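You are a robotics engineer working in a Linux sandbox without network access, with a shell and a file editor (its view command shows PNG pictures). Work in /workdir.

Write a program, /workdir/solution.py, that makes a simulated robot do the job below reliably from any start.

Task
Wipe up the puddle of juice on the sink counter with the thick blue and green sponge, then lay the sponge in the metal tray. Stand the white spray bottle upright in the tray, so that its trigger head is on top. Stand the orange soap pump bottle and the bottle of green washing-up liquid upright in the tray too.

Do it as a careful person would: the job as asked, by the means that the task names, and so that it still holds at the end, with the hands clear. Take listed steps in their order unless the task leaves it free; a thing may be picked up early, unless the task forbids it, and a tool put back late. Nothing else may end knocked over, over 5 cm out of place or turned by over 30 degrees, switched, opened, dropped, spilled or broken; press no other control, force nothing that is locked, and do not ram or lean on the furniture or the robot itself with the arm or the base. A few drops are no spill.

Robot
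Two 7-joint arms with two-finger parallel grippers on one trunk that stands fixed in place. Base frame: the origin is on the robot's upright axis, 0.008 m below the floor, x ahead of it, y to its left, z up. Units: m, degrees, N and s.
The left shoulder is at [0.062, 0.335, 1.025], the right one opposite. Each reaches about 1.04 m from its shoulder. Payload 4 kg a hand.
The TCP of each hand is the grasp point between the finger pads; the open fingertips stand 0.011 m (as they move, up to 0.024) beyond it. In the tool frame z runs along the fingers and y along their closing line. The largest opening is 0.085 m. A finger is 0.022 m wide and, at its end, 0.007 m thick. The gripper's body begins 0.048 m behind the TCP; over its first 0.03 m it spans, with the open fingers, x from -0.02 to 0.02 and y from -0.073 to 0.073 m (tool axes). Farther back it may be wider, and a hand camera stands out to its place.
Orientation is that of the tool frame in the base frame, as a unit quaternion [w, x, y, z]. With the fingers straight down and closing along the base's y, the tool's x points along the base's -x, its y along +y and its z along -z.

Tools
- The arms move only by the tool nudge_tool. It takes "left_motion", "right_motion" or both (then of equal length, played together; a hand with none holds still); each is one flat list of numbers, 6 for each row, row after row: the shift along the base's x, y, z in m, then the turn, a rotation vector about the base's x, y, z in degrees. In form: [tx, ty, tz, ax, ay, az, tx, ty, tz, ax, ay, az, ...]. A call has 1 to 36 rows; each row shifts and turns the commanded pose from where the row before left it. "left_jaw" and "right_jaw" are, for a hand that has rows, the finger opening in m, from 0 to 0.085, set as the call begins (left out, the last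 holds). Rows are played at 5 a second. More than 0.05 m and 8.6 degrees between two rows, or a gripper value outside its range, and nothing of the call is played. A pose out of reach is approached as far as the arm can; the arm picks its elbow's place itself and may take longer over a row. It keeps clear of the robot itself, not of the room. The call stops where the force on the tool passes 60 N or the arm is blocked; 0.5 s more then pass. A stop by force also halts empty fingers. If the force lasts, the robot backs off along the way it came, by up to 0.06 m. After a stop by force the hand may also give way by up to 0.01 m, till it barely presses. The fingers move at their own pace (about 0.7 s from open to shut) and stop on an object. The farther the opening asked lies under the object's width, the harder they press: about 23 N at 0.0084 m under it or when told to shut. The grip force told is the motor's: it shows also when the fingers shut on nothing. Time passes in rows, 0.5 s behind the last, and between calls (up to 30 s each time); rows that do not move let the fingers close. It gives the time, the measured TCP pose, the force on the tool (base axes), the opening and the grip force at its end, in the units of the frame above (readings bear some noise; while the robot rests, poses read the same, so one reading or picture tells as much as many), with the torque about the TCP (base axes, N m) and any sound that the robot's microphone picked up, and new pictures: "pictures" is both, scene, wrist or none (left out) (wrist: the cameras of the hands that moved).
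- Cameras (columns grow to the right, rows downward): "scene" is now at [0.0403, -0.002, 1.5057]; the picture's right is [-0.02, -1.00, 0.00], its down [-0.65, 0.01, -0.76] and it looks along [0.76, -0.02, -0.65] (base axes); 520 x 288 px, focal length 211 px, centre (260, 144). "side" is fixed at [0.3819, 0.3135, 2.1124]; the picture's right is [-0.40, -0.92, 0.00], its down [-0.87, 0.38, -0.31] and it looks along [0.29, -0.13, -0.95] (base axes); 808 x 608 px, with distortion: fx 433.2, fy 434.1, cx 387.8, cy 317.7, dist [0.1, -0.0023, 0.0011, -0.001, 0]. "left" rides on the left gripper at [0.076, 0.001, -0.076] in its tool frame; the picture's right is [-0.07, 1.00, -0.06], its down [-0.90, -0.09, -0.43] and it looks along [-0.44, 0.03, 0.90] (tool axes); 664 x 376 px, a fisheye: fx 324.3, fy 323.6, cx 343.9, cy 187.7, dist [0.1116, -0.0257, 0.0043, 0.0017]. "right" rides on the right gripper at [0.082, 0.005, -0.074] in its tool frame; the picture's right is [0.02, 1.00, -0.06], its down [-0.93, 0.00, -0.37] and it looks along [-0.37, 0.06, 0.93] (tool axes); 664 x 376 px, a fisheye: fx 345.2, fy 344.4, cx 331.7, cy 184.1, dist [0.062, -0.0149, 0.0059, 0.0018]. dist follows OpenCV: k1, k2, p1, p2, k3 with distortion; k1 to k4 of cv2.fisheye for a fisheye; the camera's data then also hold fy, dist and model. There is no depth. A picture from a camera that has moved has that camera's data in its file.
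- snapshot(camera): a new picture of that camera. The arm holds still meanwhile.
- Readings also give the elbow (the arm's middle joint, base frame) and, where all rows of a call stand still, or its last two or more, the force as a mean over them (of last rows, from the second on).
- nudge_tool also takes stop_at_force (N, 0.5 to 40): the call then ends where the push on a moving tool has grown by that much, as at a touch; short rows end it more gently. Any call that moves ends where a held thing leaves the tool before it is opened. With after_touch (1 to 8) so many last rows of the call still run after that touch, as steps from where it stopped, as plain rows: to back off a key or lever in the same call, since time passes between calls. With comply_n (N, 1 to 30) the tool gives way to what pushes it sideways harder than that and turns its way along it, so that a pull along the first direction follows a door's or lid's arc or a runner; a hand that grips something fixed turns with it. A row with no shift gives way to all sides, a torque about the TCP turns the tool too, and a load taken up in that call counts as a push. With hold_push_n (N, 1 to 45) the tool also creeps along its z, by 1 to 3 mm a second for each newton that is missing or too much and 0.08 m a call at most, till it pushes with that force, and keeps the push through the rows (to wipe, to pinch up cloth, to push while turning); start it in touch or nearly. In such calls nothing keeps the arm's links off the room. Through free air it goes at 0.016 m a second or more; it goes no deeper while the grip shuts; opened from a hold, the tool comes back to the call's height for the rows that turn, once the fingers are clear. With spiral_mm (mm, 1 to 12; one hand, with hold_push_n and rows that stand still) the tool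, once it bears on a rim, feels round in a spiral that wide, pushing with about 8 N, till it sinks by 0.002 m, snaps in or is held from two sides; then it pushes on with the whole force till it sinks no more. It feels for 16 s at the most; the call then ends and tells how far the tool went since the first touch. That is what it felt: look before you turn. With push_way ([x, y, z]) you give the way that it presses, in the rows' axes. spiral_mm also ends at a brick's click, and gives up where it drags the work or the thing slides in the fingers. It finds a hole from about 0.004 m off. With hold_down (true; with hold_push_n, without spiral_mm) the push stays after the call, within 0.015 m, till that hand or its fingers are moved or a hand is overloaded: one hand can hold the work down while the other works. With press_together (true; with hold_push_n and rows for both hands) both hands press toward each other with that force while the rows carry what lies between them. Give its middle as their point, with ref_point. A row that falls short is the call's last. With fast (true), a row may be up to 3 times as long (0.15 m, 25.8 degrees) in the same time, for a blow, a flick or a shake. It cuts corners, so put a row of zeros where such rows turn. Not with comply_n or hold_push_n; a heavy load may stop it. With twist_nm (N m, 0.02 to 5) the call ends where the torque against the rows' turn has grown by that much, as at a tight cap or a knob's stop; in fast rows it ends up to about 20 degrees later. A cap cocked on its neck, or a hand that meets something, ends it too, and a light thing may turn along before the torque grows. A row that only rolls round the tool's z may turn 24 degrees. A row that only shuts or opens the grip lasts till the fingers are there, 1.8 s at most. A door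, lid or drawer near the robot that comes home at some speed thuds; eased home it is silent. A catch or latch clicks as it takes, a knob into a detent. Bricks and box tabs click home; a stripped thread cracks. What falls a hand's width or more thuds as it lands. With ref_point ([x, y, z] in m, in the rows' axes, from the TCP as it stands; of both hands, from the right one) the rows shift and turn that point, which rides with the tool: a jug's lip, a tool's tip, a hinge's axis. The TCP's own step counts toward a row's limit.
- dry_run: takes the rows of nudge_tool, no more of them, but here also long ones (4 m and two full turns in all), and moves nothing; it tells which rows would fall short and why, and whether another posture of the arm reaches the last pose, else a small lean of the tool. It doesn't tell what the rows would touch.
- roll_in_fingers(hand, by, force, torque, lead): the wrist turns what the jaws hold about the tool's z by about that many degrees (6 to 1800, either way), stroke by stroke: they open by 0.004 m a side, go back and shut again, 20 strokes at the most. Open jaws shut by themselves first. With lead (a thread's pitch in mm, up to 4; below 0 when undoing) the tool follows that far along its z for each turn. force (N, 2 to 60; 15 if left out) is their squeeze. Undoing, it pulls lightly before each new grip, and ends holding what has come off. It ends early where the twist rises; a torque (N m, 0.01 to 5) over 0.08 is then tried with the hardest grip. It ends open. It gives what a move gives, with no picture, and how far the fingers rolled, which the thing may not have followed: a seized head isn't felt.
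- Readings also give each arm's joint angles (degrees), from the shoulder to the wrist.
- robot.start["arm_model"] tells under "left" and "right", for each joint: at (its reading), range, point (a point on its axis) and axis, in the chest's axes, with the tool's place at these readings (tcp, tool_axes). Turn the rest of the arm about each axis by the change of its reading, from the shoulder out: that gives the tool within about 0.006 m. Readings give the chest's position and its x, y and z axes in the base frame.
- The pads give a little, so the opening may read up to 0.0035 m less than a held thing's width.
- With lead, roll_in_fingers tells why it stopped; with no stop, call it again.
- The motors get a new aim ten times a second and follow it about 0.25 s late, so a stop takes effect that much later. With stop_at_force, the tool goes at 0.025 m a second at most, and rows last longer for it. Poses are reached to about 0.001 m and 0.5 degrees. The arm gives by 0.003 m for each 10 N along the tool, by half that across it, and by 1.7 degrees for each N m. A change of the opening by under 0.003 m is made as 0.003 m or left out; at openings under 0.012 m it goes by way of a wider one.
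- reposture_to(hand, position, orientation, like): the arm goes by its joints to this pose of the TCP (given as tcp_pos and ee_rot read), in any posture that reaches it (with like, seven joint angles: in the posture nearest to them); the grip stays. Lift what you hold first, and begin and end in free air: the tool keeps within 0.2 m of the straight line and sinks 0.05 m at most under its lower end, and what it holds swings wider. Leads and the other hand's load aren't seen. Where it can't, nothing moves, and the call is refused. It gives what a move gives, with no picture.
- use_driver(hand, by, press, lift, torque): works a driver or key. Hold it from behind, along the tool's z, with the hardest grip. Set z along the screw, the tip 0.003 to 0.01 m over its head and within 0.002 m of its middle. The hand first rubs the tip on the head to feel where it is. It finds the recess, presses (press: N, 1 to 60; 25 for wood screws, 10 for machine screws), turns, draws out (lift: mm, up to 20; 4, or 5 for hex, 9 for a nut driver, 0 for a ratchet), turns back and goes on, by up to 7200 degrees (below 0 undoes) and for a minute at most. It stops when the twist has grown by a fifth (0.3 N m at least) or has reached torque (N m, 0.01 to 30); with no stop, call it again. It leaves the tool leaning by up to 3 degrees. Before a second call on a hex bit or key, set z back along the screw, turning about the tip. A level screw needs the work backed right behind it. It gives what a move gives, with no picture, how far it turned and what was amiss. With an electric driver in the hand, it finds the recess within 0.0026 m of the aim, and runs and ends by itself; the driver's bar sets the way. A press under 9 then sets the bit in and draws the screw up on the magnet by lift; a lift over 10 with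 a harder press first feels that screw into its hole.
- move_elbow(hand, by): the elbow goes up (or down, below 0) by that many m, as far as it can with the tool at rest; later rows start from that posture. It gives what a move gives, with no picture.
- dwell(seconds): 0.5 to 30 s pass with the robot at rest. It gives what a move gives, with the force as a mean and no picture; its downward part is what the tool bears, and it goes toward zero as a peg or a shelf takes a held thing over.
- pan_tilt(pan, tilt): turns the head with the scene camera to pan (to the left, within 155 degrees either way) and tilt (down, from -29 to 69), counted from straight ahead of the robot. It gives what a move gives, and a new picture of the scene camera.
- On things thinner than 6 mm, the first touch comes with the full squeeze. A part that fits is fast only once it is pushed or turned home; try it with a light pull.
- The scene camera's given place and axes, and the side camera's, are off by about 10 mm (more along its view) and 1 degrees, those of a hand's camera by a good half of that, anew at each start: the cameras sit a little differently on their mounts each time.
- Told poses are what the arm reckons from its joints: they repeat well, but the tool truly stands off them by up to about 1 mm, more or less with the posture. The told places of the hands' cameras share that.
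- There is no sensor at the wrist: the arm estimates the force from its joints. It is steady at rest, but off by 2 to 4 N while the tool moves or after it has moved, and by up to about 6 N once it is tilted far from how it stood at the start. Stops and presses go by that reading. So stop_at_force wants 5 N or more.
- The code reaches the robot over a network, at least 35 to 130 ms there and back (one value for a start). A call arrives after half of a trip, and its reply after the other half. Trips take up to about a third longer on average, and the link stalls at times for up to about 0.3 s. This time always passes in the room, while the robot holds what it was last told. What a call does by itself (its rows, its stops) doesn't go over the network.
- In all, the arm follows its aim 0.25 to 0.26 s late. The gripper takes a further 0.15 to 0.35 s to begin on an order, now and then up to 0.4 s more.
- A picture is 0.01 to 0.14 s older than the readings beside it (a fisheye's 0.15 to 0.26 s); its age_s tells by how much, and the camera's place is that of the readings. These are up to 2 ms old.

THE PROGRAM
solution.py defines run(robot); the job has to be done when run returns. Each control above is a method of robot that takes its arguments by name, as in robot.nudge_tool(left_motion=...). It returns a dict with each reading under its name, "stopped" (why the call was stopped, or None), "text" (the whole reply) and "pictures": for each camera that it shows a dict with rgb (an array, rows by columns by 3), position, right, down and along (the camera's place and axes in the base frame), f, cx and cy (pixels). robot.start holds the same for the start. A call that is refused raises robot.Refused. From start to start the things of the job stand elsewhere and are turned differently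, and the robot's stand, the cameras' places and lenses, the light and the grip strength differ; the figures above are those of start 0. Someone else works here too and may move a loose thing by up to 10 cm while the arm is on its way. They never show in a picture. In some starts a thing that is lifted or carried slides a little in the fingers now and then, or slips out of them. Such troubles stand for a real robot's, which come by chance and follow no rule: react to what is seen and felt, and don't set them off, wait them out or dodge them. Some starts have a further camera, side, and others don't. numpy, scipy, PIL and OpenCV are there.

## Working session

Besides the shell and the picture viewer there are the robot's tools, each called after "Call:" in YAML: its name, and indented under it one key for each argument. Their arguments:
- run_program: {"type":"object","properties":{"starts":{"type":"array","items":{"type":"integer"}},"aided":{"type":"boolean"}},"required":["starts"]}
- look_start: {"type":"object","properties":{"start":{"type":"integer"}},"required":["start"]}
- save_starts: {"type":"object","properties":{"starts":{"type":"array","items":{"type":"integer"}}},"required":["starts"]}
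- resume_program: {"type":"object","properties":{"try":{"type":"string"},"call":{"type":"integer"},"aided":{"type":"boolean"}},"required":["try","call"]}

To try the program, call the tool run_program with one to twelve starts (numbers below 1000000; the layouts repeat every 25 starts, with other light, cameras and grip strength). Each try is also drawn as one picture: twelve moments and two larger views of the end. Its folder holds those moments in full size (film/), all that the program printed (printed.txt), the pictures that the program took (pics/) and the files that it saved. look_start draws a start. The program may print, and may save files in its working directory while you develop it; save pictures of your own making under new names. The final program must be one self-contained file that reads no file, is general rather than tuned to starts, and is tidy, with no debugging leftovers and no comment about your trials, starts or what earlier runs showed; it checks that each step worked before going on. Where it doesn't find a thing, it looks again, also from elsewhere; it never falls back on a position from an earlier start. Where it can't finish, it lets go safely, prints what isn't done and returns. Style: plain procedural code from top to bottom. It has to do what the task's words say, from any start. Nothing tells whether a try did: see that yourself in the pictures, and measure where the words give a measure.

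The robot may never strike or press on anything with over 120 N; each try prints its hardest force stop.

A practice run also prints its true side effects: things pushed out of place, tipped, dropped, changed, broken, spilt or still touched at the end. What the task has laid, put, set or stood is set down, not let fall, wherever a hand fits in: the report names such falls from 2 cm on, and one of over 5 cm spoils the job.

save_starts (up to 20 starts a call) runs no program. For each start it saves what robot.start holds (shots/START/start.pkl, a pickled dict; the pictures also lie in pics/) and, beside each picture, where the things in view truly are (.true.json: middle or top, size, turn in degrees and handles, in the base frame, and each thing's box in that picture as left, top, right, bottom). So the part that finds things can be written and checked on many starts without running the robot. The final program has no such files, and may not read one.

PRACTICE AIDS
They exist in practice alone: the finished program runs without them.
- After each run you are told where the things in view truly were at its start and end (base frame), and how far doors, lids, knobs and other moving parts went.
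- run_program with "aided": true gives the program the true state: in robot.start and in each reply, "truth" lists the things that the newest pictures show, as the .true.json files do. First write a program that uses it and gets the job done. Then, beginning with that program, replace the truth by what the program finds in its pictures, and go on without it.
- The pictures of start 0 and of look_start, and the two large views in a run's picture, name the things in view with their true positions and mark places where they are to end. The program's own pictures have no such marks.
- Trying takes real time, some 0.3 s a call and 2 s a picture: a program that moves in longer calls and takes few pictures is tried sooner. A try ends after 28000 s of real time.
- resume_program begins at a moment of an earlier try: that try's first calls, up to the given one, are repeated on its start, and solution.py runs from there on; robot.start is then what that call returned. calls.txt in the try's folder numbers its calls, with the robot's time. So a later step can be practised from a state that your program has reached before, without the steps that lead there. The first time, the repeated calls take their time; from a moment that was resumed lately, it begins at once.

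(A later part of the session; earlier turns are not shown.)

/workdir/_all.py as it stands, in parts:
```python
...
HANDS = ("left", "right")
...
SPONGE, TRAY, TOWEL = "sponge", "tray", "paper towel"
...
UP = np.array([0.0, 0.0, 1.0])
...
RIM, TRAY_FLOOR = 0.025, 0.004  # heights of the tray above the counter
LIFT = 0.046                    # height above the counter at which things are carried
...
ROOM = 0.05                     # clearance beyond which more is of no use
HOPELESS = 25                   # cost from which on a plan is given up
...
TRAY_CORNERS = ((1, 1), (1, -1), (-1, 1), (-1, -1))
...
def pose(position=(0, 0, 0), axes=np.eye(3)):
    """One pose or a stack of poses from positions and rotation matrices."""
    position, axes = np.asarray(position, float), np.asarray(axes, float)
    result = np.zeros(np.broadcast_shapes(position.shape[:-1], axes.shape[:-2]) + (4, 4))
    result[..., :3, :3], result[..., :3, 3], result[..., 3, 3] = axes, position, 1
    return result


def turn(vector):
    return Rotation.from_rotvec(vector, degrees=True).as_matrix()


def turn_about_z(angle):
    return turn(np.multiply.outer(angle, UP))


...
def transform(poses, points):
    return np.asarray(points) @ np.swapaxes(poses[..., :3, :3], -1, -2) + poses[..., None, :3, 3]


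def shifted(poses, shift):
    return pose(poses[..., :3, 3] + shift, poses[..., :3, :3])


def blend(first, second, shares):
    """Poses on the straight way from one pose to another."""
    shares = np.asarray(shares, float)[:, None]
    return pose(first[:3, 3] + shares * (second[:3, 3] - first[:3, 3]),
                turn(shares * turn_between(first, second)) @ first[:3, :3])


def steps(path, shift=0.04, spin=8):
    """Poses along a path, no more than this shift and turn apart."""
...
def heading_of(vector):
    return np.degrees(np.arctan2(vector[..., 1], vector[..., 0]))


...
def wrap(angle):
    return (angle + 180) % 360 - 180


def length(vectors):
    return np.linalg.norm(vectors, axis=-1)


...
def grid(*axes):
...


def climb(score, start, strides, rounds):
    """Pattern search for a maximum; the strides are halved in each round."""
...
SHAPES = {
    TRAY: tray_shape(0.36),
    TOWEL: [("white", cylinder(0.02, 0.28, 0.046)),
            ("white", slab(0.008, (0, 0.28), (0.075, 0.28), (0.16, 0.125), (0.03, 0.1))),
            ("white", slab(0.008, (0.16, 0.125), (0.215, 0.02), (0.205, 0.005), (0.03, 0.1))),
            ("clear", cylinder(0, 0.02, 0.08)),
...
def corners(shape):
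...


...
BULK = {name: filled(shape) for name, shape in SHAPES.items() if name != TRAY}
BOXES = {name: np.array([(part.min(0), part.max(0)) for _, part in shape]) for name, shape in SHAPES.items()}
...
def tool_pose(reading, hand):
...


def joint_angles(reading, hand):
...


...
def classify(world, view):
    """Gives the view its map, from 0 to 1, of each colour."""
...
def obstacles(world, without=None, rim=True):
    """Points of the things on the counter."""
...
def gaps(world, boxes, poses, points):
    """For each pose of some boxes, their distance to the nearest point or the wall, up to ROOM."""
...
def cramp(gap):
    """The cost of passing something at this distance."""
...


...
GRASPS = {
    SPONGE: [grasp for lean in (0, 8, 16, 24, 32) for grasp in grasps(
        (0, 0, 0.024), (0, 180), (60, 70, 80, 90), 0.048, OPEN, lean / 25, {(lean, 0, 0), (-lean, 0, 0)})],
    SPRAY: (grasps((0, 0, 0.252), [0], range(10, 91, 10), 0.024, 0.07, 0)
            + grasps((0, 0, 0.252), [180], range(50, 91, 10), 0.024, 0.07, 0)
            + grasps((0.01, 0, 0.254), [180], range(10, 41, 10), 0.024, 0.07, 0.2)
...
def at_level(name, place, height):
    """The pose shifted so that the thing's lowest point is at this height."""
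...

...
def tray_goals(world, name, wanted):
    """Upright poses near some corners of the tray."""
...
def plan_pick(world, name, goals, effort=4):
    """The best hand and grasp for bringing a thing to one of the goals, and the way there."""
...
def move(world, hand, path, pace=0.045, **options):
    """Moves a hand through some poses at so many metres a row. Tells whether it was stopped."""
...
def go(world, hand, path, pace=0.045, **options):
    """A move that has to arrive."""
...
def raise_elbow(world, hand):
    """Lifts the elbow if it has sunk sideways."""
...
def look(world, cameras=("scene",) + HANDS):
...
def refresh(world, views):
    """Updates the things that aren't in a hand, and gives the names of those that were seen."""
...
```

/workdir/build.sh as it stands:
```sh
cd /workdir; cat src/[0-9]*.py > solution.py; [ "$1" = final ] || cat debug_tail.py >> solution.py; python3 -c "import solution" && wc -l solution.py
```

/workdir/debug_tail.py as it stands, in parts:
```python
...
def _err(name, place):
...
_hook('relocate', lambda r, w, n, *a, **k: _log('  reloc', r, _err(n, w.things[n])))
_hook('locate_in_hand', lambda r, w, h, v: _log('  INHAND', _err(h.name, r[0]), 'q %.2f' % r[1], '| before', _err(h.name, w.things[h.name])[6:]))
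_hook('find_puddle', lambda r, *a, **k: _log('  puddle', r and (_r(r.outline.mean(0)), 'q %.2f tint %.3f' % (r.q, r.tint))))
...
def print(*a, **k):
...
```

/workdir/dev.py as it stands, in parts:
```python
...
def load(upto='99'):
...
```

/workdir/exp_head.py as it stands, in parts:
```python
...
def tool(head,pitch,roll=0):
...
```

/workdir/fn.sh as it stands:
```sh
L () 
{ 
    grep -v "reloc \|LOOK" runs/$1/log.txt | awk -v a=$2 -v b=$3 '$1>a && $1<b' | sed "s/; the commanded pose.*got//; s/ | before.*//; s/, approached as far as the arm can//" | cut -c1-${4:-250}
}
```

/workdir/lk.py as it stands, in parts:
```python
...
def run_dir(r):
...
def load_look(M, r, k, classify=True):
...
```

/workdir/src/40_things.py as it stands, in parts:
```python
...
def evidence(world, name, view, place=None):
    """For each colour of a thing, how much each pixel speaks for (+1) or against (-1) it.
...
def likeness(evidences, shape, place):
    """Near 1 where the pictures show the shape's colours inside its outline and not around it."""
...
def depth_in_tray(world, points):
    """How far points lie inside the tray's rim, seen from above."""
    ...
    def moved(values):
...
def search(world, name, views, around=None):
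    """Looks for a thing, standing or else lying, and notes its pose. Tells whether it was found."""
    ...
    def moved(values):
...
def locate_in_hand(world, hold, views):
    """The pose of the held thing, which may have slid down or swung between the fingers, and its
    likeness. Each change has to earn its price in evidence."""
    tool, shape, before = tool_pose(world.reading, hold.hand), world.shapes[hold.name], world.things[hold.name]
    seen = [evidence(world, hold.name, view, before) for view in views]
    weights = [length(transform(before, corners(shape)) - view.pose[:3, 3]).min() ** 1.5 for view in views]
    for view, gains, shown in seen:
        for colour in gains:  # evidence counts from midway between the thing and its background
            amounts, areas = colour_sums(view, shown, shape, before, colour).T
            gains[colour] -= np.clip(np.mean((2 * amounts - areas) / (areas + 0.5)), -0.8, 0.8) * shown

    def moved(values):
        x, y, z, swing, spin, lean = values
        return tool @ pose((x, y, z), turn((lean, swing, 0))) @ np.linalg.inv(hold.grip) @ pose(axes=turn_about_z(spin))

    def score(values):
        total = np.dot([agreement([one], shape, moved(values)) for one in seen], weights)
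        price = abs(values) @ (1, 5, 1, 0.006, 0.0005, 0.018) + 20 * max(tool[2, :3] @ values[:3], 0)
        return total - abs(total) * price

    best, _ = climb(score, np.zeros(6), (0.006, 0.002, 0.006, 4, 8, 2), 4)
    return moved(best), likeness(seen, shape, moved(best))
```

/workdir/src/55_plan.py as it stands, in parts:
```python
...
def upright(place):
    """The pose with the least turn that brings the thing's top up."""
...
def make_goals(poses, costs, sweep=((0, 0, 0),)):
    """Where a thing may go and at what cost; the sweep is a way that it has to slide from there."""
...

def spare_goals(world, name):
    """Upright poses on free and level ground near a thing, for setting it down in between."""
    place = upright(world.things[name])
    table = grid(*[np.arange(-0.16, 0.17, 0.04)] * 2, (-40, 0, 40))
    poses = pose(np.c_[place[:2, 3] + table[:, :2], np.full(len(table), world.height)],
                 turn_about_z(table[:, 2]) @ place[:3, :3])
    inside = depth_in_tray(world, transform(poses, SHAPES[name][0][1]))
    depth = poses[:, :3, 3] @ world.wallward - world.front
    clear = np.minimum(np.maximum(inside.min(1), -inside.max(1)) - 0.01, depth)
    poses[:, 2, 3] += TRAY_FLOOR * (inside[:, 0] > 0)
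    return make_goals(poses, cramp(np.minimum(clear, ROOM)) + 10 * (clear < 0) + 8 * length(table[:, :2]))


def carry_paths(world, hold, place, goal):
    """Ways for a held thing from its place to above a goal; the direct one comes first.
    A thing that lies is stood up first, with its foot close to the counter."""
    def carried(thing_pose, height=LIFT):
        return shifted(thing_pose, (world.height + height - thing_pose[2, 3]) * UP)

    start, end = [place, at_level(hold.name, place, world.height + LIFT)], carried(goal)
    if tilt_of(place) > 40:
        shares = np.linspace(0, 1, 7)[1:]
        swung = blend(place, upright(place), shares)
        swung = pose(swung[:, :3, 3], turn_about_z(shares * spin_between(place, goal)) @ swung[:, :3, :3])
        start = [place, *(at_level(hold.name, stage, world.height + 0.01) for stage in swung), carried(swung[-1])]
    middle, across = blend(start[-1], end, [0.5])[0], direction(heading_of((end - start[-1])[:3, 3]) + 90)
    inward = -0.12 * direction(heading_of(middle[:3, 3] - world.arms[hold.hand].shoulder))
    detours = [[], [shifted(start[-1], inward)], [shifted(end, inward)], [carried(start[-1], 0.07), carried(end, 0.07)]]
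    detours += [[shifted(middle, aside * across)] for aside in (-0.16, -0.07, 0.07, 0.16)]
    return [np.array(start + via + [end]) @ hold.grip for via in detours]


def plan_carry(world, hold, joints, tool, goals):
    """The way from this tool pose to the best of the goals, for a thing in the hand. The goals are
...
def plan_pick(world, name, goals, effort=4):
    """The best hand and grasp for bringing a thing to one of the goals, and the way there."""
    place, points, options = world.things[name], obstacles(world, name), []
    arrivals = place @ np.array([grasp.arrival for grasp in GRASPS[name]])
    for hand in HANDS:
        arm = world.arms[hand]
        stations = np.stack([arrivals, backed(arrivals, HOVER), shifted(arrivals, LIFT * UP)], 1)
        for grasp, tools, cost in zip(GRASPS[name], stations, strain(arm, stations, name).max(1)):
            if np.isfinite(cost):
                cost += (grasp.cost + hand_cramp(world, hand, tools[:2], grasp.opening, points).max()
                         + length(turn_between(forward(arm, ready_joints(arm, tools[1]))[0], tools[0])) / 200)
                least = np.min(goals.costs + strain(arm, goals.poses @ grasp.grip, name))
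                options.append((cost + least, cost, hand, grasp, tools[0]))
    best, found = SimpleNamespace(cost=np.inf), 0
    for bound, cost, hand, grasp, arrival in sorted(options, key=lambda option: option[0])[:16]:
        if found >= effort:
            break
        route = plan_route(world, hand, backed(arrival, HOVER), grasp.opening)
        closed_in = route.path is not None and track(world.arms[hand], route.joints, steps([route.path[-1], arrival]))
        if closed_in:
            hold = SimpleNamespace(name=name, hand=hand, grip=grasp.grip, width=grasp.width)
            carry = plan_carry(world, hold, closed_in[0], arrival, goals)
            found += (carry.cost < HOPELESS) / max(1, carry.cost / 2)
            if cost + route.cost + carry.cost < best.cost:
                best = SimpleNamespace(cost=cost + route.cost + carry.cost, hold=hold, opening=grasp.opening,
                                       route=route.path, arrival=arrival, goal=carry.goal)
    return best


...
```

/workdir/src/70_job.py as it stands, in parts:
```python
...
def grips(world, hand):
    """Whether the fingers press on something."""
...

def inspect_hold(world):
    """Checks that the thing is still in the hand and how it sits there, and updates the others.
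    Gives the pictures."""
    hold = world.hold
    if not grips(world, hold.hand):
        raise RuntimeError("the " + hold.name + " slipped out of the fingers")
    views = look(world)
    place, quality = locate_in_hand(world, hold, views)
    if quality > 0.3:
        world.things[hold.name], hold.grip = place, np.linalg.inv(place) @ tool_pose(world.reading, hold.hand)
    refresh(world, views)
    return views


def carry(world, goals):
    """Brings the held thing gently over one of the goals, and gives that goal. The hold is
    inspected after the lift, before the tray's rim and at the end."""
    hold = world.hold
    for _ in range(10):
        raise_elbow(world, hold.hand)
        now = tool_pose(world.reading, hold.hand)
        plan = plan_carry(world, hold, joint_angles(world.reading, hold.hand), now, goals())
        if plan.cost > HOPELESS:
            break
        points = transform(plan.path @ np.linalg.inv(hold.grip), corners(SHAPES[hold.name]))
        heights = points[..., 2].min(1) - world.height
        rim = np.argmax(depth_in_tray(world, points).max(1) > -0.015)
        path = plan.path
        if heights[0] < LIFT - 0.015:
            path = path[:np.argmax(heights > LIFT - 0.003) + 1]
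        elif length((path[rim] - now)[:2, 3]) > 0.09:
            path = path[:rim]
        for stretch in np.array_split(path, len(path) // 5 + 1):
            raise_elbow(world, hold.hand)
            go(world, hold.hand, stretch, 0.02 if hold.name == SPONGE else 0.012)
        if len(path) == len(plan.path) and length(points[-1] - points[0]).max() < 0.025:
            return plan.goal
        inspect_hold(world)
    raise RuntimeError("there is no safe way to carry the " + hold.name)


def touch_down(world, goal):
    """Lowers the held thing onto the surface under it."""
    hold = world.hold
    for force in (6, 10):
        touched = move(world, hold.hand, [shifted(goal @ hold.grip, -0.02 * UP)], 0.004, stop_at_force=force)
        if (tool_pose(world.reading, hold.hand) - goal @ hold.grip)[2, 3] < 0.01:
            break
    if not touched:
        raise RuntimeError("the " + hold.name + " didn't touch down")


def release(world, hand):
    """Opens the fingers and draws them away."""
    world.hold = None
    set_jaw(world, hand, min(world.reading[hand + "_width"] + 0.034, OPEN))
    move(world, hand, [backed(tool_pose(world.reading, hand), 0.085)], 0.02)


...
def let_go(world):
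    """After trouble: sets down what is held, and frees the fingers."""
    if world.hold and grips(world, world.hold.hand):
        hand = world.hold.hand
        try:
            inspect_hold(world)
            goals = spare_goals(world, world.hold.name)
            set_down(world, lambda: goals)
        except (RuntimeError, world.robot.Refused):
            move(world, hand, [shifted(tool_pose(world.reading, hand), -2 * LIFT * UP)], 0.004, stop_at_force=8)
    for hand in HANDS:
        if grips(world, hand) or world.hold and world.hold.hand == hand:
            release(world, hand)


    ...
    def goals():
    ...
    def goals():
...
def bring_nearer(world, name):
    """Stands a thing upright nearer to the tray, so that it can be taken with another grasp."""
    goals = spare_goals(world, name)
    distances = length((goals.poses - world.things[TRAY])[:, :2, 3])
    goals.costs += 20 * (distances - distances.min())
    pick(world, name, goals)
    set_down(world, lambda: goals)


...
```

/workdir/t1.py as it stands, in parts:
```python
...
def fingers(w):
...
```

```bash
cd /workdir && . fn.sh; for s in 28 29; do t=$(grep "left the tool" runs/017_start$s/log.txt | head -1 | awk '{print $1}'); grep PICK runs/017_start$s/log.txt | head -3; L 017_start$s $(python3 -c "print($t-16)") $(python3 -c "print($t+12)") 260 | sed 's/ q \[[^]]*\]//'; echo; done; for r in 012_start7 013_start7; do grep -B3 "left the tool" runs/$r/log.txt | grep "#" | sed 's/ q \[[^]]*\]//; s/; the commanded.*one//' | cut -c1-230; done
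```

```text
  32.0 PICK sponge left az 0 pitch 90 h 0.032 skew 0 cost 3.8
 107.5 PICK spray bottle right az 0 pitch 50 h 0.258 skew 0 cost 1.3
 152.5 PICK soap bottle left az 23 pitch 12 h 0.132 skew 0 cost 2.1
 167.7 #114 nudge l 6 {'stop_at_force': 12} [0.9397, 0.1748, 1.0573] F [-1.2, 0.0, 0.5] w 0.0749 0.0   
 169.5 #115 nudge l 1 {'left_jaw': 0.0} [0.9396, 0.1744, 1.0575] F [-0.2, 0.5, 0.9] w 0.0257 40.5   
 171.3 #116 nudge l 6  [0.9392, 0.175, 1.1026] F [-0.2, 0.0, -2.8] w 0.0257 41.0    T:soap [0.94, 0.176, 1.041] y-52.0 t1
 171.3   INHAND soap b at [0.944, 0.174, 1.041] yaw -31 tilt 0 ERR [4, -2, 0] dyaw 21 truetilt 1 q 0.63
 174.8 #120 nudge l 11  [0.8961, 0.1083, 1.104] F [1.0, 1.6, 1.1] w 0.0242 41.0    T:soap [0.903, 0.116, 0.998] y-58.0 t6
 178.1 #121 nudge l 13  [0.83, 0.0084, 1.1028] F [0.2, 2.0, 2.4] w 0.0242 40.8    T:soap [0.839, 0.014, 0.998] y-64.0 t6
 178.1   INHAND soap b at [0.83, 0.008, 1.006] yaw -9 tilt 2 ERR [-9, -6, 8] dyaw 55 truetilt 6 q 0.30
 180.8 #125 nudge l 7  [0.809, -0.0249, 1.1027] F [-0.1, 3.3, 3.7] w 0.0242 40.8    T:soap [0.818, -0.018, 0.998] y-66.0 t6
 183.3 #126 nudge l 9  [0.7652, -0.0915, 1.1003] F [0.7, 1.5, 0.2] w 0.0 32.6 row 9 (left hand): the held thing left the tool; the commanded pose is now the measured one   T:tray [0.61, -0.061, 0.941] y133.0 t0 T:spra [0.632, -0.
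 183.3 PRINT Trouble: stopped in row 9 (left hand): the held thing left the tool; the commanded pose is now the measured one
 184.8 #127 nudge l 1 {'left_jaw': 0.034} [0.7648, -0.0912, 1.1003] F [1.2, 1.4, 0.8] w 0.0339 0.0   
 186.6 #128 nudge l 6  [0.6893, -0.0564, 1.1176] F [2.2, 0.8, 0.5] w 0.0339 0.0   
 190.2 #129 nudge l 11  [0.4603, 0.0368, 1.4283] F [0.8, -0.2, 1.2] w 0.0339 0.0   

  35.5 PICK sponge left az 180 pitch 60 h 0.031 skew 8 cost 1.4
  98.2 PICK spray bottle right az 180 pitch 50 h 0.258 skew 0 cost 1.1
 185.7 PICK soap bottle right az -52 pitch 32 h 0.134 skew 0 cost 1.2
 103.8 #64 repos r 0  [0.5311, -0.1716, 1.4273] F [1.3, 1.7, -0.9] w 0.0851 0.1   
 105.9 #65 nudge r 8 {'right_jaw': 0.07} [0.5449, -0.3129, 1.2514] F [0.1, 1.6, -0.3] w 0.07 0.1   
 108.0 #69 nudge r 6  [0.5762, -0.3291, 1.2135] F [0.1, -0.5, 0.3] w 0.07 0.0   
 109.7 #73 nudge r 4  [0.5918, -0.3352, 1.1909] F [-0.3, 1.9, -0.8] w 0.0703 0.0   
 111.4 #74 nudge r 6 {'stop_at_force': 12} [0.6036, -0.3416, 1.1753] F [0.5, 2.3, -1.0] w 0.07 0.1   
 113.0 #75 nudge r 1 {'right_jaw': 0.0} [0.6034, -0.3417, 1.1756] F [0.3, 2.0, -0.7] w 0.0241 23.7   
 114.7 #76 nudge r 6  [0.6036, -0.3418, 1.2208] F [-0.4, 1.6, -8.2] w 0.0241 23.6    T:spra [0.604, -0.343, 1.069] y-28.0 t1
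 114.7   INHAND spray  at [0.603, -0.341, 1.068] yaw 154 tilt 1 ERR [0, 2, -1] dyaw 2 truetilt 1 q 0.78
 116.6 #80 nudge r 5  [0.6034, -0.3415, 1.2536] F [1.1, 0.8, -0.5] w 0.0 16.5 row 5 (right hand): the held thing left the tool; the commanded pose is now the measured one   T:spra [0.586, -0.389, 1.054] y-28.0 t19
 116.6 PRINT Trouble: stopped in row 5 (right hand): the held thing left the tool; the commanded pose is now the measured one
 118.1 #81 nudge r 1 {'right_jaw': 0.034} [0.6032, -0.3415, 1.2535] F [1.0, 0.7, -0.3] w 0.0339 0.1  [('heard', 'thud, thud, thud, thud')]  T:spra [-0.391, -0.542, 0.031] y-52.0 t90
 119.9 #82 nudge r 6  [0.5546, -0.3153, 1.3177] F [0.9, 1.3, 0.9] w 0.0339 0.0    T:spra [-0.445, -0.51, 0.026] y-47.0 t91
 121.8 #83 nudge r 7  [0.5285, -0.1671, 1.4284] F [0.7, 2.4, -0.5] w 0.0339 0.0   
 125.4 #84 repos r 0  [0.3814, -0.4916, 1.4447] F [-0.9, 1.3, -0.6] w 0.0339 0.0   
 125.4   find  spray  at [1.032, -0.426, 1.052] yaw 30 tilt 0 ERR [1477, 84, 1026] dyaw 77 truetilt 91 q -0.00
 125.4   find {'upset': True} spray  at [1.06, -0.35, 1.052] yaw -107 tilt 0 ERR [1505, 160, 1026] dyaw -60 truetilt 91 q 0.24
 125.4   find  spray  at [1.058, -0.362, 1.052] yaw 50 tilt 0 ERR [1503, 148, 1026] dyaw -83 truetilt 91 q 0.21
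 125.4   find {'upset': True} spray  at [1.064, -0.356, 0.946] yaw 170 tilt 90 ERR [1509, 154, 920] dyaw 37 truetilt 91 q 0.28

 200.2 #141 nudge l 4  [0.5953, -0.3683, 1.1774] F [-0.2, 0.4, -6.7] w 0.0703 0.0  [('stops so far', 2)] 
 202.0 #142 nudge l 6 {'stop_at_force': 12} [0.6016, -0.3867, 1.1703] F [1.0, -0.1, -8.1] w 0.0703 0.0  [('stops so far', 2)] 
 203.6 #143 nudge l 1 {'left_jaw': 0.0} [0.6015, -0.3866, 1.1707] F [0.4, 0.2, -8.1] w 0.024 43.7  [('stops so far', 2)] 
 205.4 #144 nudge l 6  [0.6083, -0.3556, 1.2143] F [-0.9, 0.0, -7.1] w 0.0 33.8 row 5 (left hand): the held thing left the tool [('stops so far', 2)]  T:spra [0.603, -0.396, 1.047] y-74.0 t0
 232.6 #162 nudge l 6 {'stop_at_force': 12} [0.5967, -0.3793, 1.1687] F [0.5, 0.6, -5.9] w 0.0701 0.1  [('stops so far', 2)] 
 235.0 #163 nudge l 1 {'left_jaw': 0.0} [0.596, -0.3798, 1.1688] F [0.8, 1.5, -5.9] w 0.024 44.3  [('stops so far', 2)] 
 237.5 #164 move_ l 0 {'by': 0.3} [0.5958, -0.38, 1.1684] F [1.0, -0.6, -6.9] w 0.024 43.8  [('left hand out of reach, approached as far as the arm can', 'row 1'), ('stops so far', 2)] 
 239.3 #165 nudge l 6  [0.6037, -0.3471, 1.214] F [-0.8, 0.4, -7.4] w 0.0 32.2 row 5 (left hand): the held thing left the tool [('stops so far', 2)]  T:spra [0.596, -0.391, 1.047] y-75.0 t0
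 354.0 #251 nudge l 4  [0.93, 0.3038, 1.1117] F [-0.9, 0.7, -0.5] w 0.0756 0.0  [('stops so far', 2)] 
 355.8 #252 nudge l 6 {'stop_at_force': 12} [0.9486, 0.3023, 1.1038] F [-2.1, 1.6, 0.8] w 0.0756 0.0  [('stops so far', 2)] 
 357.4 #253 nudge l 1 {'left_jaw': 0.0} [0.9484, 0.3021, 1.1039] F [-2.2, 1.2, 0.9] w 0.0307 43.8  [('stops so far', 2)] 
 359.3 #254 nudge l 10  [0.904, 0.2869, 1.1501] F [-0.4, -0.1, 0.6] w 0.0 33.0 row 6 (left hand): the held thing left the tool [('heard', 'thud'), ('stops so far', 2)]  T:wash [1.008, 0.421, 0.946] y158.0 t90grep: runs/013_start7/log.txt: No such file or directory
```

```bash
cd /workdir && python3 - <<'E'
p='src/40_things.py'; s=open(p).read()
s=s.replace('''    """The pose of the held thing, which may have slid down or swung between the fingers, and its
    likeness. Each change has to earn its price in evidence."""''','''    """The pose of the held thing, which may have slid down or swung between the fingers.
    Each change has to earn its price in evidence."""''')
s=s.replace('''    best, _ = climb(score, np.zeros(6), (0.006, 0.002, 0.006, 4, 8, 2), 4)
    return moved(best), likeness(seen, shape, moved(best))
''','''    start = max((np.r_[-slide * tool[2, :3], 0, 0, 0] for slide in np.arange(0, 0.05, 0.004)), key=score)
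    return moved(climb(score, start, (0.006, 0.002, 0.006, 4, 8, 2), 4)[0])
''')
open(p,'w').write(s)

p='src/55_plan.py'; s=open(p).read()
i=s.index('def spare_goals'); j=s.index('def carry_paths')
s=s[:i]+'''def rim_distance(world, name, poses):
    """How far the foot of a thing keeps from the tray's rim, inside or outside, seen from above."""
    depths = depth_in_tray(world, transform(poses, SHAPES[name][0][1]))
    return np.maximum(depths.min(-1), -depths.max(-1))


def spare_goals(world, name, price):
    """Upright poses on level ground near a thing, for setting it down in between; the price is
    the cost of a metre's way there."""
    place = upright(world.things[name])
    table = grid(*[(-0.16, -0.12, -0.08, -0.04, -0.015, 0, 0.015, 0.04, 0.08, 0.12, 0.16)] * 2, (-40, 0, 40))
    spots = np.c_[place[:2, 3] + table[:, :2], np.full(len(table), world.height)]
    spots[:, 2] += TRAY_FLOOR * (depth_in_tray(world, spots) > 0)
    poses = pose(spots, turn_about_z(table[:, 2]) @ place[:3, :3])
    clear = np.minimum(rim_distance(world, name, poses) - 0.004, spots @ world.wallward - world.front)
    return make_goals(poses, cramp(np.minimum(clear, ROOM)) + 10 * (clear < 0) + price * length(table * (1, 1, 0.001)))


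'''+s[j:]
s=s.replace("hold = SimpleNamespace(name=name, hand=hand, grip=grasp.grip, width=grasp.width)","hold = SimpleNamespace(name=name, hand=hand, grip=grasp.grip, taken=grasp.grip, width=grasp.width)")
open(p,'w').write(s)

p='src/70_job.py'; s=open(p).read()
i=s.index('def inspect_hold'); j=s.index('def touch_down')
s=s[:i]+'''def inspect_hold(world):
    """Checks that the thing is still in the hand and how it sits there, and updates the others.
    Gives the pictures."""
    hold = world.hold
    if not grips(world, hold.hand):
        raise RuntimeError("the " + hold.name + " slipped out of the fingers")
    views = look(world)
    world.things[hold.name] = locate_in_hand(world, hold, views)
    hold.grip = np.linalg.inv(world.things[hold.name]) @ tool_pose(world.reading, hold.hand)
    refresh(world, views)
    return views


def next_leg(world, path):
    """The part of a carrying path up to the next halt: after the lift, before the tray's rim, or
    after a hand's breadth, but never over the rim."""
    hold, path = world.hold, steps(path, 0.015, 4)
    places = path @ np.linalg.inv(hold.grip)
    lifted = transform(places, corners(SHAPES[hold.name]))[..., 2].min(1) - world.height - LIFT
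    clear = rim_distance(world, hold.name, places) > 0.015
    for index in range(2, len(path) - 3):
        if clear[index] and lifted[index] > -0.003 and (lifted[0] < -0.015 or not clear[index + 1] or index > 8):
            return path[:index + 1]
    return path


def carry(world, goals):
    """Brings the held thing gently over one of the goals, and gives that goal. The hold is
    inspected at every halt; a thing that has slid in the fingers is carried no farther."""
    hold = world.hold
    outline = corners(SHAPES[hold.name])
    for _ in range(20):
        raise_elbow(world, hold.hand)
        now = tool_pose(world.reading, hold.hand)
        place = now @ np.linalg.inv(hold.grip)
        plan = plan_carry(world, hold, joint_angles(world.reading, hold.hand), now, goals())
        if plan.cost > HOPELESS:
            break
        if length((transform(plan.goal, outline) - transform(place, outline))[:, :2]).max() < 0.022:
            go(world, hold.hand, [shifted(plan.goal, max((place - plan.goal)[2, 3], 0.008) * UP) @ hold.grip], 0.01)
            return plan.goal
        leg = next_leg(world, plan.path)
        for stretch in np.array_split(leg, len(leg) // 15 + 1):
            raise_elbow(world, hold.hand)
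            go(world, hold.hand, stretch, 0.02)
        inspect_hold(world)
        if (hold.grip - hold.taken)[2, 3] > 0.01:
            hold.taken = hold.grip
            raise RuntimeError("the " + hold.name + " has slid in the fingers")
    raise RuntimeError("there is no safe way to carry the " + hold.name)


'''+s[j:]
s=s.replace("goals = spare_goals(world, world.hold.name)","goals = spare_goals(world, world.hold.name, 80)").replace("goals = spare_goals(world, name)","goals = spare_goals(world, name, 8)")
open(p,'w').write(s)
p='debug_tail.py'; s=open(p).read()
s=s.replace("""_err(h.name, r[0]), 'q %.2f' % r[1], '| before'""","""_err(h.name, r), 'slid %.0f' % (1000 * (np.linalg.inv(r) @ tool_pose(w.reading, h.hand) - h.taken)[2, 3]), '| before'""")
open(p,'w').write(s)
E
cat > t34.py <<'E'
from dev import *; M=load(); from _all import *; import lk,re
MID = {M.SPRAY: (0.003, 0, 0.135), M.SOAP: (0, 0, 0.069), M.LIQUID: (0, 0, 0.1015), M.SPONGE: (0, 0, 0.016)}
for r in sys.argv[1:]:
    first={}; out={}
    for k in sorted(int(re.search(r'look(\d+)', f).group(1)) for f in glob.glob(lk.run_dir(r) + '/look*.pkl')):
        w,vs,t=lk.load_look(M,r,k,False)
        if not getattr(w,'hold',None): first={}; continue
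        n=w.hold.name; g=first.setdefault(n,w.hold.grip); vs=[classify(w,v) for v in vs]
        p=locate_in_hand(w,w.hold,vs); slid=(np.linalg.inv(p)@tool_pose(w.reading,w.hold.hand)-g)[2,3]
        out.setdefault(n[:5],[]).append('%.0f/%.0f'%(1000*slid,1000*(transform(p,[MID[n]])[0]-t[n]['centre'])[2]))
    print(r,' | '.join(n+' '+' '.join(v) for n,v in out.items()),flush=True)
E
python3 t34.py 17:25 17:26 17:27 17:28 17:29 17:30 & python3 t34.py 17:31 17:32 17:33 17:34 17:35 17:36; wait; bash build.sh
```

```text
17:31 spong 4/2 4/2 4/1 4/2 4/1 4/-2 | spray 1/-1 1/-1 1/-1 1/-1 | soap  -0/-1 -0/-1 0/-2 0/-2 | washi -0/-1 1/-2 1/-3 1/-2
17:25 spong 6/-2 7/-3 8/-3 8/-3 8/-3 8/-8 | spray 0/-2 0/-2 -0/-2 -0/-2 | soap  5/-3 6/-5 6/-5 6/-5 | washi -1/-2 -1/-1 -1/-1 -1/-2
17:32 spong 2/-0 2/-1 2/-1 2/-1 2/-2 2/-4 | spray 0/-4 0/-3 1/-4 | soap  1/-2 1/-2 2/-1 2/-2 | washi 0/-5 0/-3 0/-3 0/-3
17:26 spong 4/-0 5/-1 5/-1 5/-1 5/-1 5/-4 | spray 3/-2 3/-2 5/-5 3/-2 | soap  9/-6 7/-4 7/-4 7/-4 | washi 3/-3 5/-5 9/-10 9/-8
17:33 spong 4/3 4/2 4/2 6/1 6/-4 | spray -0/0 1/-0 1/-2 1/-1 | soap  4/-2 4/-2 4/-3 4/-2 | washi 3/-3 0/1 1/-0 1/-0
17:27 spong 4/1 4/1 4/-0 4/0 4/-3 | spray 1/-2 1/-4 1/-3 1/-4 | soap  0/-2 1/-2 1/-1 1/-2 | washi 2/-4 3/-6 3/-5 5/-8
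17:28 spong 4/-0 3/0 3/0 5/-2 6/-4 6/-6 | spray 0/-1 -0/-0 0/-0 0/-1 | soap  -1/-0 38/4 | washi 4/-2 5/-1 5/-1 5/-2
17:34 spong 6/-2 6/-2 6/-2 6/-2 6/-3 6/-5 | spray -0/-1 -0/-1 0/-2 0/-1 | soap  4/-5 2/-3 2/-3 | washi 3/-1 9/-1 10/-3 11/-3
17:29 spong 4/1 5/1 5/-2 5/-2 5/-2 5/-5 | spray 31/-2 | soap  21/-0 17/6 18/6 | washi 2/-4 2/-4 2/-3 6/-7
17:35 spong 9/-3 9/-2 9/-5 10/-5 10/-5 10/-7 | spray 0/-0 0/-1 1/-1 1/-0 | soap  2/-1 2/-1 3/-1 3/-0 3/-0 3/-1 | washi -0/1 1/0 1/0 1/0
17:30 spong 5/1 5/0 5/-1 7/-3 6/-2 6/-6 | spray 0/-1 0/-1 0/-1 0/-1 | soap  -0/-1 -0/-1 -0/-1 -0/-1 | washi 1/1 1/1 3/-1 5/-3
17:36 spong 6/0 7/-0 8/-3 8/-3 8/-2 8/-8 | spray 0/-1 0/-1 0/-1 0/-1 | soap  2/-1 2/-1 3/-2 3/-2 | washi 1/-3 1/-2 1/-2 1/-3
1554 solution.py
```

```bash
cd /workdir && sed -i 's/(hold.grip - hold.taken)\[2, 3\] > 0.01:/(hold.grip - hold.taken)[2, 3] > 0.013:/' src/70_job.py && bash build.sh
```

```text
1554 solution.py
```

Call:
run_program:
  starts: [28,29]
  aided: true

```text
start 28: the program ran to its end; ended at 338 s after 272 calls; force stops 0; side effects: none; picture: runs/018_start28/film.png
truly, at the start (base frame, m): sponge middle [0.519, 0.536, 0.944]; baking tray middle [0.61, -0.058, 0.941], turned 134.0 degrees; spray bottle middle [0.614, -0.513, 1.062], turned 130.0 degrees; hand soap bottle middle [0.941, 0.174, 0.996], turned -52.0 degrees; washing-up liquid bottle middle [0.747, 0.343, 1.029], turned -109.0 degrees
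truly, at the end (base frame, m): sponge middle [0.479, -0.021, 0.949]; baking tray middle [0.61, -0.058, 0.941], turned 134.0 degrees; spray bottle middle [0.635, -0.201, 1.067], turned 162.0 degrees; hand soap bottle middle [0.775, -0.096, 1.001], turned -81.0 degrees; washing-up liquid bottle middle [0.561, 0.094, 1.034], turned -122.0 degrees
truly, parts that move: spray bottle trigger turns from 0 (shut) to 20 (open) degrees: -0 at the start, -0 to -0 on the way, -0 at the end; hand soap pump slides from 0 (shut) to 12 (open) mm: -0 at the start, -0 to 3.4 on the way, -0 at the end; hanging paper towel turns from 0 (shut) to 50 (open) degrees: -0 at the start, -0 to -0 on the way, -0 at the end
Trouble: the spray bottle has slid in the fingers
Trouble: the soap bottle has slid in the fingers
Done.

start 29: the program ran to its end; ended at 218 s after 182 calls; force stops 0; side effects: none; picture: runs/018_start29/film.png
truly, at the start (base frame, m): sponge middle [0.768, 0.444, 0.935]; baking tray middle [0.598, 0.031, 0.931], turned 96.0 degrees; spray bottle middle [0.606, -0.343, 1.053], turned -28.0 degrees; hand soap bottle middle [0.791, 0.171, 0.987], turned 103.0 degrees; washing-up liquid bottle middle [0.912, 0.167, 1.02], turned 86.0 degrees; spray bottle trigger middle [0.573, -0.326, 1.143], turned to -0.0 degrees (shut 0.0, open 20.0)
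truly, at the end (base frame, m): sponge middle [0.53, 0.124, 0.939]; baking tray middle [0.598, 0.031, 0.931], turned 96.0 degrees; spray bottle middle [0.556, -0.096, 1.058], turned -13.0 degrees; hand soap bottle middle [0.672, 0.162, 0.991], turned 85.0 degrees; washing-up liquid bottle middle [0.676, -0.022, 1.024], turned 58.0 degrees
truly, parts that move: spray bottle trigger turns from 0 (shut) to 20 (open) degrees: -0 at the start, -0 to -0 on the way, -0 at the end; hand soap pump slides from 0 (shut) to 12 (open) mm: -0 at the start, -0 to -0 on the way, -0 at the end; hanging paper towel turns from 0 (shut) to 50 (open) degrees: -0 at the start, -0 to -0 on the way, -0 at the end
Done.
```

```bash
cd /workdir && cat >> fn.sh <<'E'
T () { # T run before after : log around each trouble
  for t in $(grep "PRINT Trouble" runs/$1/log.txt | awk '{print $1}' | uniq | head -${4:-3}); do grep PICK runs/$1/log.txt | awk -v t=$t '$1<t' | tail -1; L $1 $(python3 -c "print($t-$2)") $(python3 -c "print($t+$3)") 330 | sed 's/ q \[[^]]*\]//; s/; the commanded.*one//; s/stop_at_force/saf/' | cut -c1-200; echo; done; }
E
. fn.sh; T 018_start28 7 10
```

```text
 118.8 PICK spray bottle right az 0 pitch 50 h 0.258 skew 0 cost 1.3
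 133.3 #95 nudge r 4  [0.5992, -0.4967, 1.1974] F [-1.9, -1.1, -2.2] w 0.0698 0.1   
 134.9 #96 nudge r 5 {'saf': 12} [0.6083, -0.5069, 1.184] F [-1.2, -0.4, -2.0] w 0.0706 0.0   
 136.8 #97 nudge r 1 {'right_jaw': 0.0} [0.6082, -0.5066, 1.1842] F [-0.2, -0.8, -1.4] w 0.0242 40.9   
 138.7 #98 nudge r 6  [0.6081, -0.506, 1.2289] F [-2.6, -0.8, -9.6] w 0.0242 40.6    T:spra [0.611, -0.512, 1.075] y131.0 t1
 138.7   INHAND spray  at [0.612, -0.511, 1.076] yaw -49 tilt 0 ERR [1, 2, 2] dyaw 0 truetilt 1 slid 30
 138.7 PRINT Trouble: the spray bottle has slid in the fingers
 138.7   INHAND spray  at [0.611, -0.511, 1.076] yaw -49 tilt 0 ERR [0, 2, 1] dyaw 0 truetilt 1 slid -0
 141.1 #105 nudge r 2  [0.6079, -0.5068, 1.2293] F [-2.5, -0.7, -10.2] w 0.0242 41.0   
 143.0 #106 nudge r 11 {'saf': 6} [0.6068, -0.5063, 1.2164] F [-1.6, -0.8, -6.7] w 0.0242 40.7 row 6 (right hand): FORCE   T:spra [0.611, -0.513, 1.063] y131.0 t1
 143.0   INHAND spray  at [0.611, -0.512, 1.063] yaw -49 tilt 0 ERR [0, 1, 0] dyaw 0 truetilt 1 slid 0
 145.1 #110 nudge r 1 {'right_jaw': 0.0582} [0.6069, -0.5064, 1.2166] F [-2.0, -1.5, -2.5] w 0.0589 0.1    T:spra [0.61, -0.516, 1.062] y131.0 t0
 146.9 #111 nudge r 6  [0.5704, -0.4646, 1.2817] F [-2.0, -0.8, -1.2] w 0.0585 0.1   

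 206.8 PICK soap bottle left az 38 pitch 12 h 0.132 skew 0 cost 2.3
 223.1 #168 nudge l 1 {'left_jaw': 0.0} [0.9391, 0.1748, 1.0579] F [0.5, 0.4, 0.0] w 0.0257 41.0   
 225.0 #169 nudge l 6  [0.9387, 0.1754, 1.1023] F [0.0, 0.1, -3.0] w 0.0257 41.0    T:soap [0.941, 0.175, 1.041] y-52.0 t0
 225.0   INHAND soap b at [0.941, 0.175, 1.04] yaw -66 tilt 1 ERR [0, 0, -1] dyaw -14 truetilt 0 slid -1
 228.5 #173 nudge l 11  [0.888, 0.0954, 1.1024] F [1.4, 2.1, -0.1] w 0.0273 34.5    T:soap [0.884, 0.106, 0.998] y-72.0 t7
 228.5   INHAND soap b at [0.885, 0.106, 1.005] yaw -85 tilt 3 ERR [1, 0, 7] dyaw -13 truetilt 7 slid 34
 228.5 PRINT Trouble: the soap bottle has slid in the fingers
 228.5   INHAND soap b at [0.885, 0.106, 1.005] yaw -85 tilt 3 ERR [1, 0, 7] dyaw -13 truetilt 7 slid 0
 231.7 #180 nudge l 3  [0.8975, 0.0928, 1.102] F [-0.7, 1.3, -0.6] w 0.0273 33.9    T:soap [0.888, 0.104, 0.998] y-73.0 t5
 233.4 #181 nudge l 9 {'saf': 6} [0.8975, 0.094, 1.1009] F [-0.7, 1.7, 3.1] w 0.0277 33.4 row 5 (left hand): FORCE  
 235.5 #182 nudge l 9 {'saf': 10} [0.8982, 0.0946, 1.098] F [1.8, 2.7, 4.7] w 0.0277 33.2 row 7 (left hand): FORCE  
 235.5   INHAND soap b at [0.891, 0.11, 1.002] yaw -89 tilt 0 ERR [3, 5, 4] dyaw -16 truetilt 5 slid -0
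```

```bash
cd /workdir && python3 - <<'E'
import glob,re,numpy as np
n=0; F=[]
for f in sorted(glob.glob('runs/01[0-8]_*/log.txt')):
    L=[l for l in open(f) if 'nudge' in l]
    for z,a,b in zip(L,L[1:],L[2:]):
        if "force': 6}" in a:
            n+=1
            g=lambda l,k:np.array(eval(re.findall(r'\[[^\]]*\]',l)[k]))
            F.append(g(a,1)[2]-g(z,1)[2])
            if "force': 10}" in b: print(f[5:16],a[:7],round(1000*(g(a,0)[2]-g(b,0)[2]),1),end='; ')
print(n,np.percentile(F,(0,10,50,90,100)))
E
. fn.sh; L 018_start28 235 250 200 | sed 's/ q \[[^]]*\]//'
```

```text
014_start12  125.7  0.0; 014_start12  130.7  0.4; 014_start12  135.8  0.0; 014_start12  147.4  0.2; 014_start12  153.3  0.1; 014_start12  158.6  0.1; 017_start29  227.0  -0.4; 018_start28  233.4  2.9; 225 [-1.    1.34  3.    4.5   6.5 ]
 235.5 #182 nudge l 9 {'stop_at_force': 10} [0.8982, 0.0946, 1.098] F [1.8, 2.7, 4.7] w 0.0277 33.2 row 7 (left hand): FORCE  
 235.5   INHAND soap b at [0.891, 0.11, 1.002] yaw -89 tilt 0 ERR [3, 5, 4] dyaw -16 truetilt 5 slid -0
 239.2 #186 nudge l 1 {'left_jaw': 0.061700000000000005} [0.8979, 0.0947, 1.0991] F [0.0, 0.4, 0.7] w 0.062 0.0    T:soap [0.891, 0.109, 0.996] y-73.0 t0
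 241.1 #187 nudge l 6  [0.8175, 0.1131, 1.1142] F [0.3, 0.4, 0.3] w 0.062 0.0   
 244.3 #188 nudge l 12  [0.5333, 0.1824, 1.4281] F [-1.4, 1.0, 1.3] w 0.062 0.1   
 247.8 #189 repos l 0  [0.3828, 0.4895, 1.4446] F [-0.4, -0.1, 0.2] w 0.062 0.0   
 247.8 PICK soap bottle left az 53 pitch 12 h 0.132 skew 0 cost 1.4
```

```bash
cd /workdir && python3 - <<'E'
p='src/70_job.py'; s=open(p).read()
i=s.index('def touch_down'); j=s.index('def release')
s=s[:i]+'''def touch_down(world, goal):
    """Lowers the held thing onto the surface under it."""
    hold = world.hold
    if not move(world, hold.hand, [shifted(goal @ hold.grip, -0.02 * UP)], 0.004, stop_at_force=6):
        raise RuntimeError("the " + hold.name + " didn't touch down")


'''+s[j:]
open(p,'w').write(s)
E
cat > t35.py <<'E'
"""Offline: can a toppled bottle be stood up again?"""
from dev import *; M=load(); from _all import *; import lk,re,copy,os
if not os.path.exists('lying.pkl'):
    cases=[]; rng=np.random.default_rng(1)
    for d in sorted(glob.glob('runs/01[57]_start*')):
        r='%d:%s'%(int(d[5:8]),d.split('start')[1]); by={}
        for k in sorted(int(re.search(r'look(\d+)', f).group(1)) for f in glob.glob(d + '/look*.pkl')):
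            w,vs,t=lk.load_look(M,r,k,False)
            if getattr(w,'hold',None) and w.hold.name!=SPONGE: by.setdefault(w.hold.name,[]).append(w)
        for n,ws in by.items():
            for where in ('start','rim'):
                w=copy.deepcopy(ws[0]); w.hold=None
                line=blend(ws[0].things[n],ws[-1].things[n],np.linspace(0,1,40))
                p=line[0] if where=='start' else line[np.argmin(abs(depth_in_tray(w,line[:,:3,3])))]
                for _ in range(30):
                    s=rng.choice((-1,1)); yaw=heading_of(p[:3,0])+rng.normal()*25
                    q=pose(p[:3,3]+rng.normal(size=3)*0.02,turn_about_z(yaw))@pose((0,-s*0.05,0),turn((90*s,0,0)))
                    dep=depth_in_tray(w,transform(q,BULK[n])); q=at_level(n,q,w.height+TRAY_FLOOR*(dep.min()>0))
                    if (dep.min()>0 or dep.max()<0) and gaps(w,BOXES[n],q[None],obstacles(w,n,False))[0]>0.001 and (transform(q,[(0,0,.06)])[0]@w.wallward>w.front):
                        w.things[n]=q; cases.append((r,n,where,w)); break
    pickle.dump(cases,open('lying.pkl','wb')); print(len(cases)); sys.exit()
cases=pickle.load(open('lying.pkl','rb')); out=[]
for i,(r,n,where,w) in list(enumerate(cases))[int(sys.argv[1])::2]:
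    t=time.time(); c=plan_pick(w,n,tray_goals(w,n,TRAY_CORNERS),effort=1).cost; c2=np.nan
    if c>8: c2=plan_pick(w,n,spare_goals(w,n,8),effort=1).cost
    p=w.things[n]; neck=transform(p,[GRASPS[n][-1].grip[:3,3]])[0]
    h=min(HANDS,key=lambda h:length((neck-w.arms[h].shoulder)[:2])); v=neck-w.arms[h].shoulder
    out.append((i,r,n[:5],where,c,c2,length(v[:2]),abs(wrap(heading_of(p[:3,2])-heading_of(-v))),depth_in_tray(w,neck),time.time()-t))
pickle.dump(out,open('v/t35_%s.pkl'%sys.argv[1],'wb'))
E
cat > t36.py <<'E'
import pickle,numpy as np,sys
R=sorted(pickle.load(open('v/t35_0.pkl','rb'))+pickle.load(open('v/t35_1.pkl','rb')),key=lambda r:(r[2],r[3],r[6]))
for n in ('spray','soap ','washi'):
    for wh in ('start','rim'):
        S=[r for r in R if r[2]==n and r[3]==wh]; b=np.array([np.nanmin(r[4:6]) for r in S])
        print(n,wh,len(S),'good',(b<10).sum(),'ok',(b<25).sum(),'time %.0f'%max(r[9] for r in S),'| fails (i reach angle depth):',' '.join('%d:%.2f/%.0f/%.2f'%(r[0],*r[6:9]) for r,c in zip(S,b) if c>=25))
E
export OMP_NUM_THREADS=1 OPENBLAS_NUM_THREADS=1; python3 t35.py; time (python3 t35.py 0 & python3 t35.py 1; wait); python3 t36.py
```

```text
119
spray start 20 good 12 ok 12 time 5 | fails (i reach angle depth): 54:0.18/76/-0.07 60:0.67/171/-0.27 36:0.67/154/-0.45 107:0.70/175/-0.28 6:0.73/171/-0.46 96:0.76/153/-0.34 78:0.78/111/-0.53 30:0.82/90/-0.46
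spray rim 19 good 16 ok 16 time 6 | fails (i reach angle depth): 73:0.73/153/-0.07 91:0.92/161/-0.11 49:0.97/167/-0.19
soap  start 20 good 1 ok 1 time 17 | fails (i reach angle depth): 32:0.67/117/-0.24 8:0.71/40/-0.11 62:0.73/43/-0.10 68:0.78/61/-0.09 26:0.78/72/-0.30 92:0.81/8/-0.07 109:0.82/5/-0.05 50:0.82/72/-0.26 103:0.85/71/-0.15 74:0.85/122/-0.22 97:0.87/66/-0.16 2:0.87/83/-0.10 86:0.87/109/-0.07 20:0.87/34/-0.07 56:0.88/162/-0.19 38:0.88/92/-0.10 16:0.91/102/-0.18 80:0.92/93/-0.23 44:0.96/111/-0.21
soap  rim 20 good 3 ok 3 time 21 | fails (i reach angle depth): 33:0.70/131/-0.16 9:0.71/64/0.14 98:0.77/85/-0.17 75:0.78/132/-0.13 116:0.78/138/-0.09 57:0.79/154/-0.16 21:0.83/82/-0.13 39:0.83/88/-0.09 93:0.87/167/-0.12 110:0.87/134/-0.17 45:0.88/127/-0.14 104:0.92/136/-0.13 3:0.96/122/-0.16 81:0.97/118/-0.18 63:0.97/139/-0.18 51:1.00/141/-0.13 69:1.01/166/-0.19
washi start 20 good 5 ok 5 time 14 | fails (i reach angle depth): 46:0.50/3/-0.30 58:0.59/17/-0.06 99:0.65/17/-0.16 117:0.67/68/-0.08 52:0.73/64/-0.32 22:0.73/57/-0.03 76:0.76/24/-0.02 64:0.86/90/-0.15 111:0.89/125/-0.07 88:0.92/85/-0.37 105:0.93/154/-0.42 14:0.97/142/-0.26 94:0.99/124/-0.56 10:1.00/147/-0.18 40:1.00/123/-0.37
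washi rim 20 good 2 ok 2 time 12 | fails (i reach angle depth): 11:0.68/77/-0.22 112:0.72/80/-0.22 95:0.78/108/-0.24 71:0.78/165/-0.25 35:0.80/179/-0.26 118:0.80/162/-0.22 59:0.83/150/-0.23 15:0.86/109/-0.18 5:0.88/118/-0.20 41:0.88/127/-0.26 23:0.89/152/-0.23 89:0.90/176/-0.19 53:0.94/165/-0.21 100:0.98/152/-0.18 77:0.98/165/-0.26 83:0.99/171/-0.15 47:1.02/163/-0.23 65:1.02/176/-0.21
real	2m56.381s
user	4m53.264s
sys	0m2.482s
```

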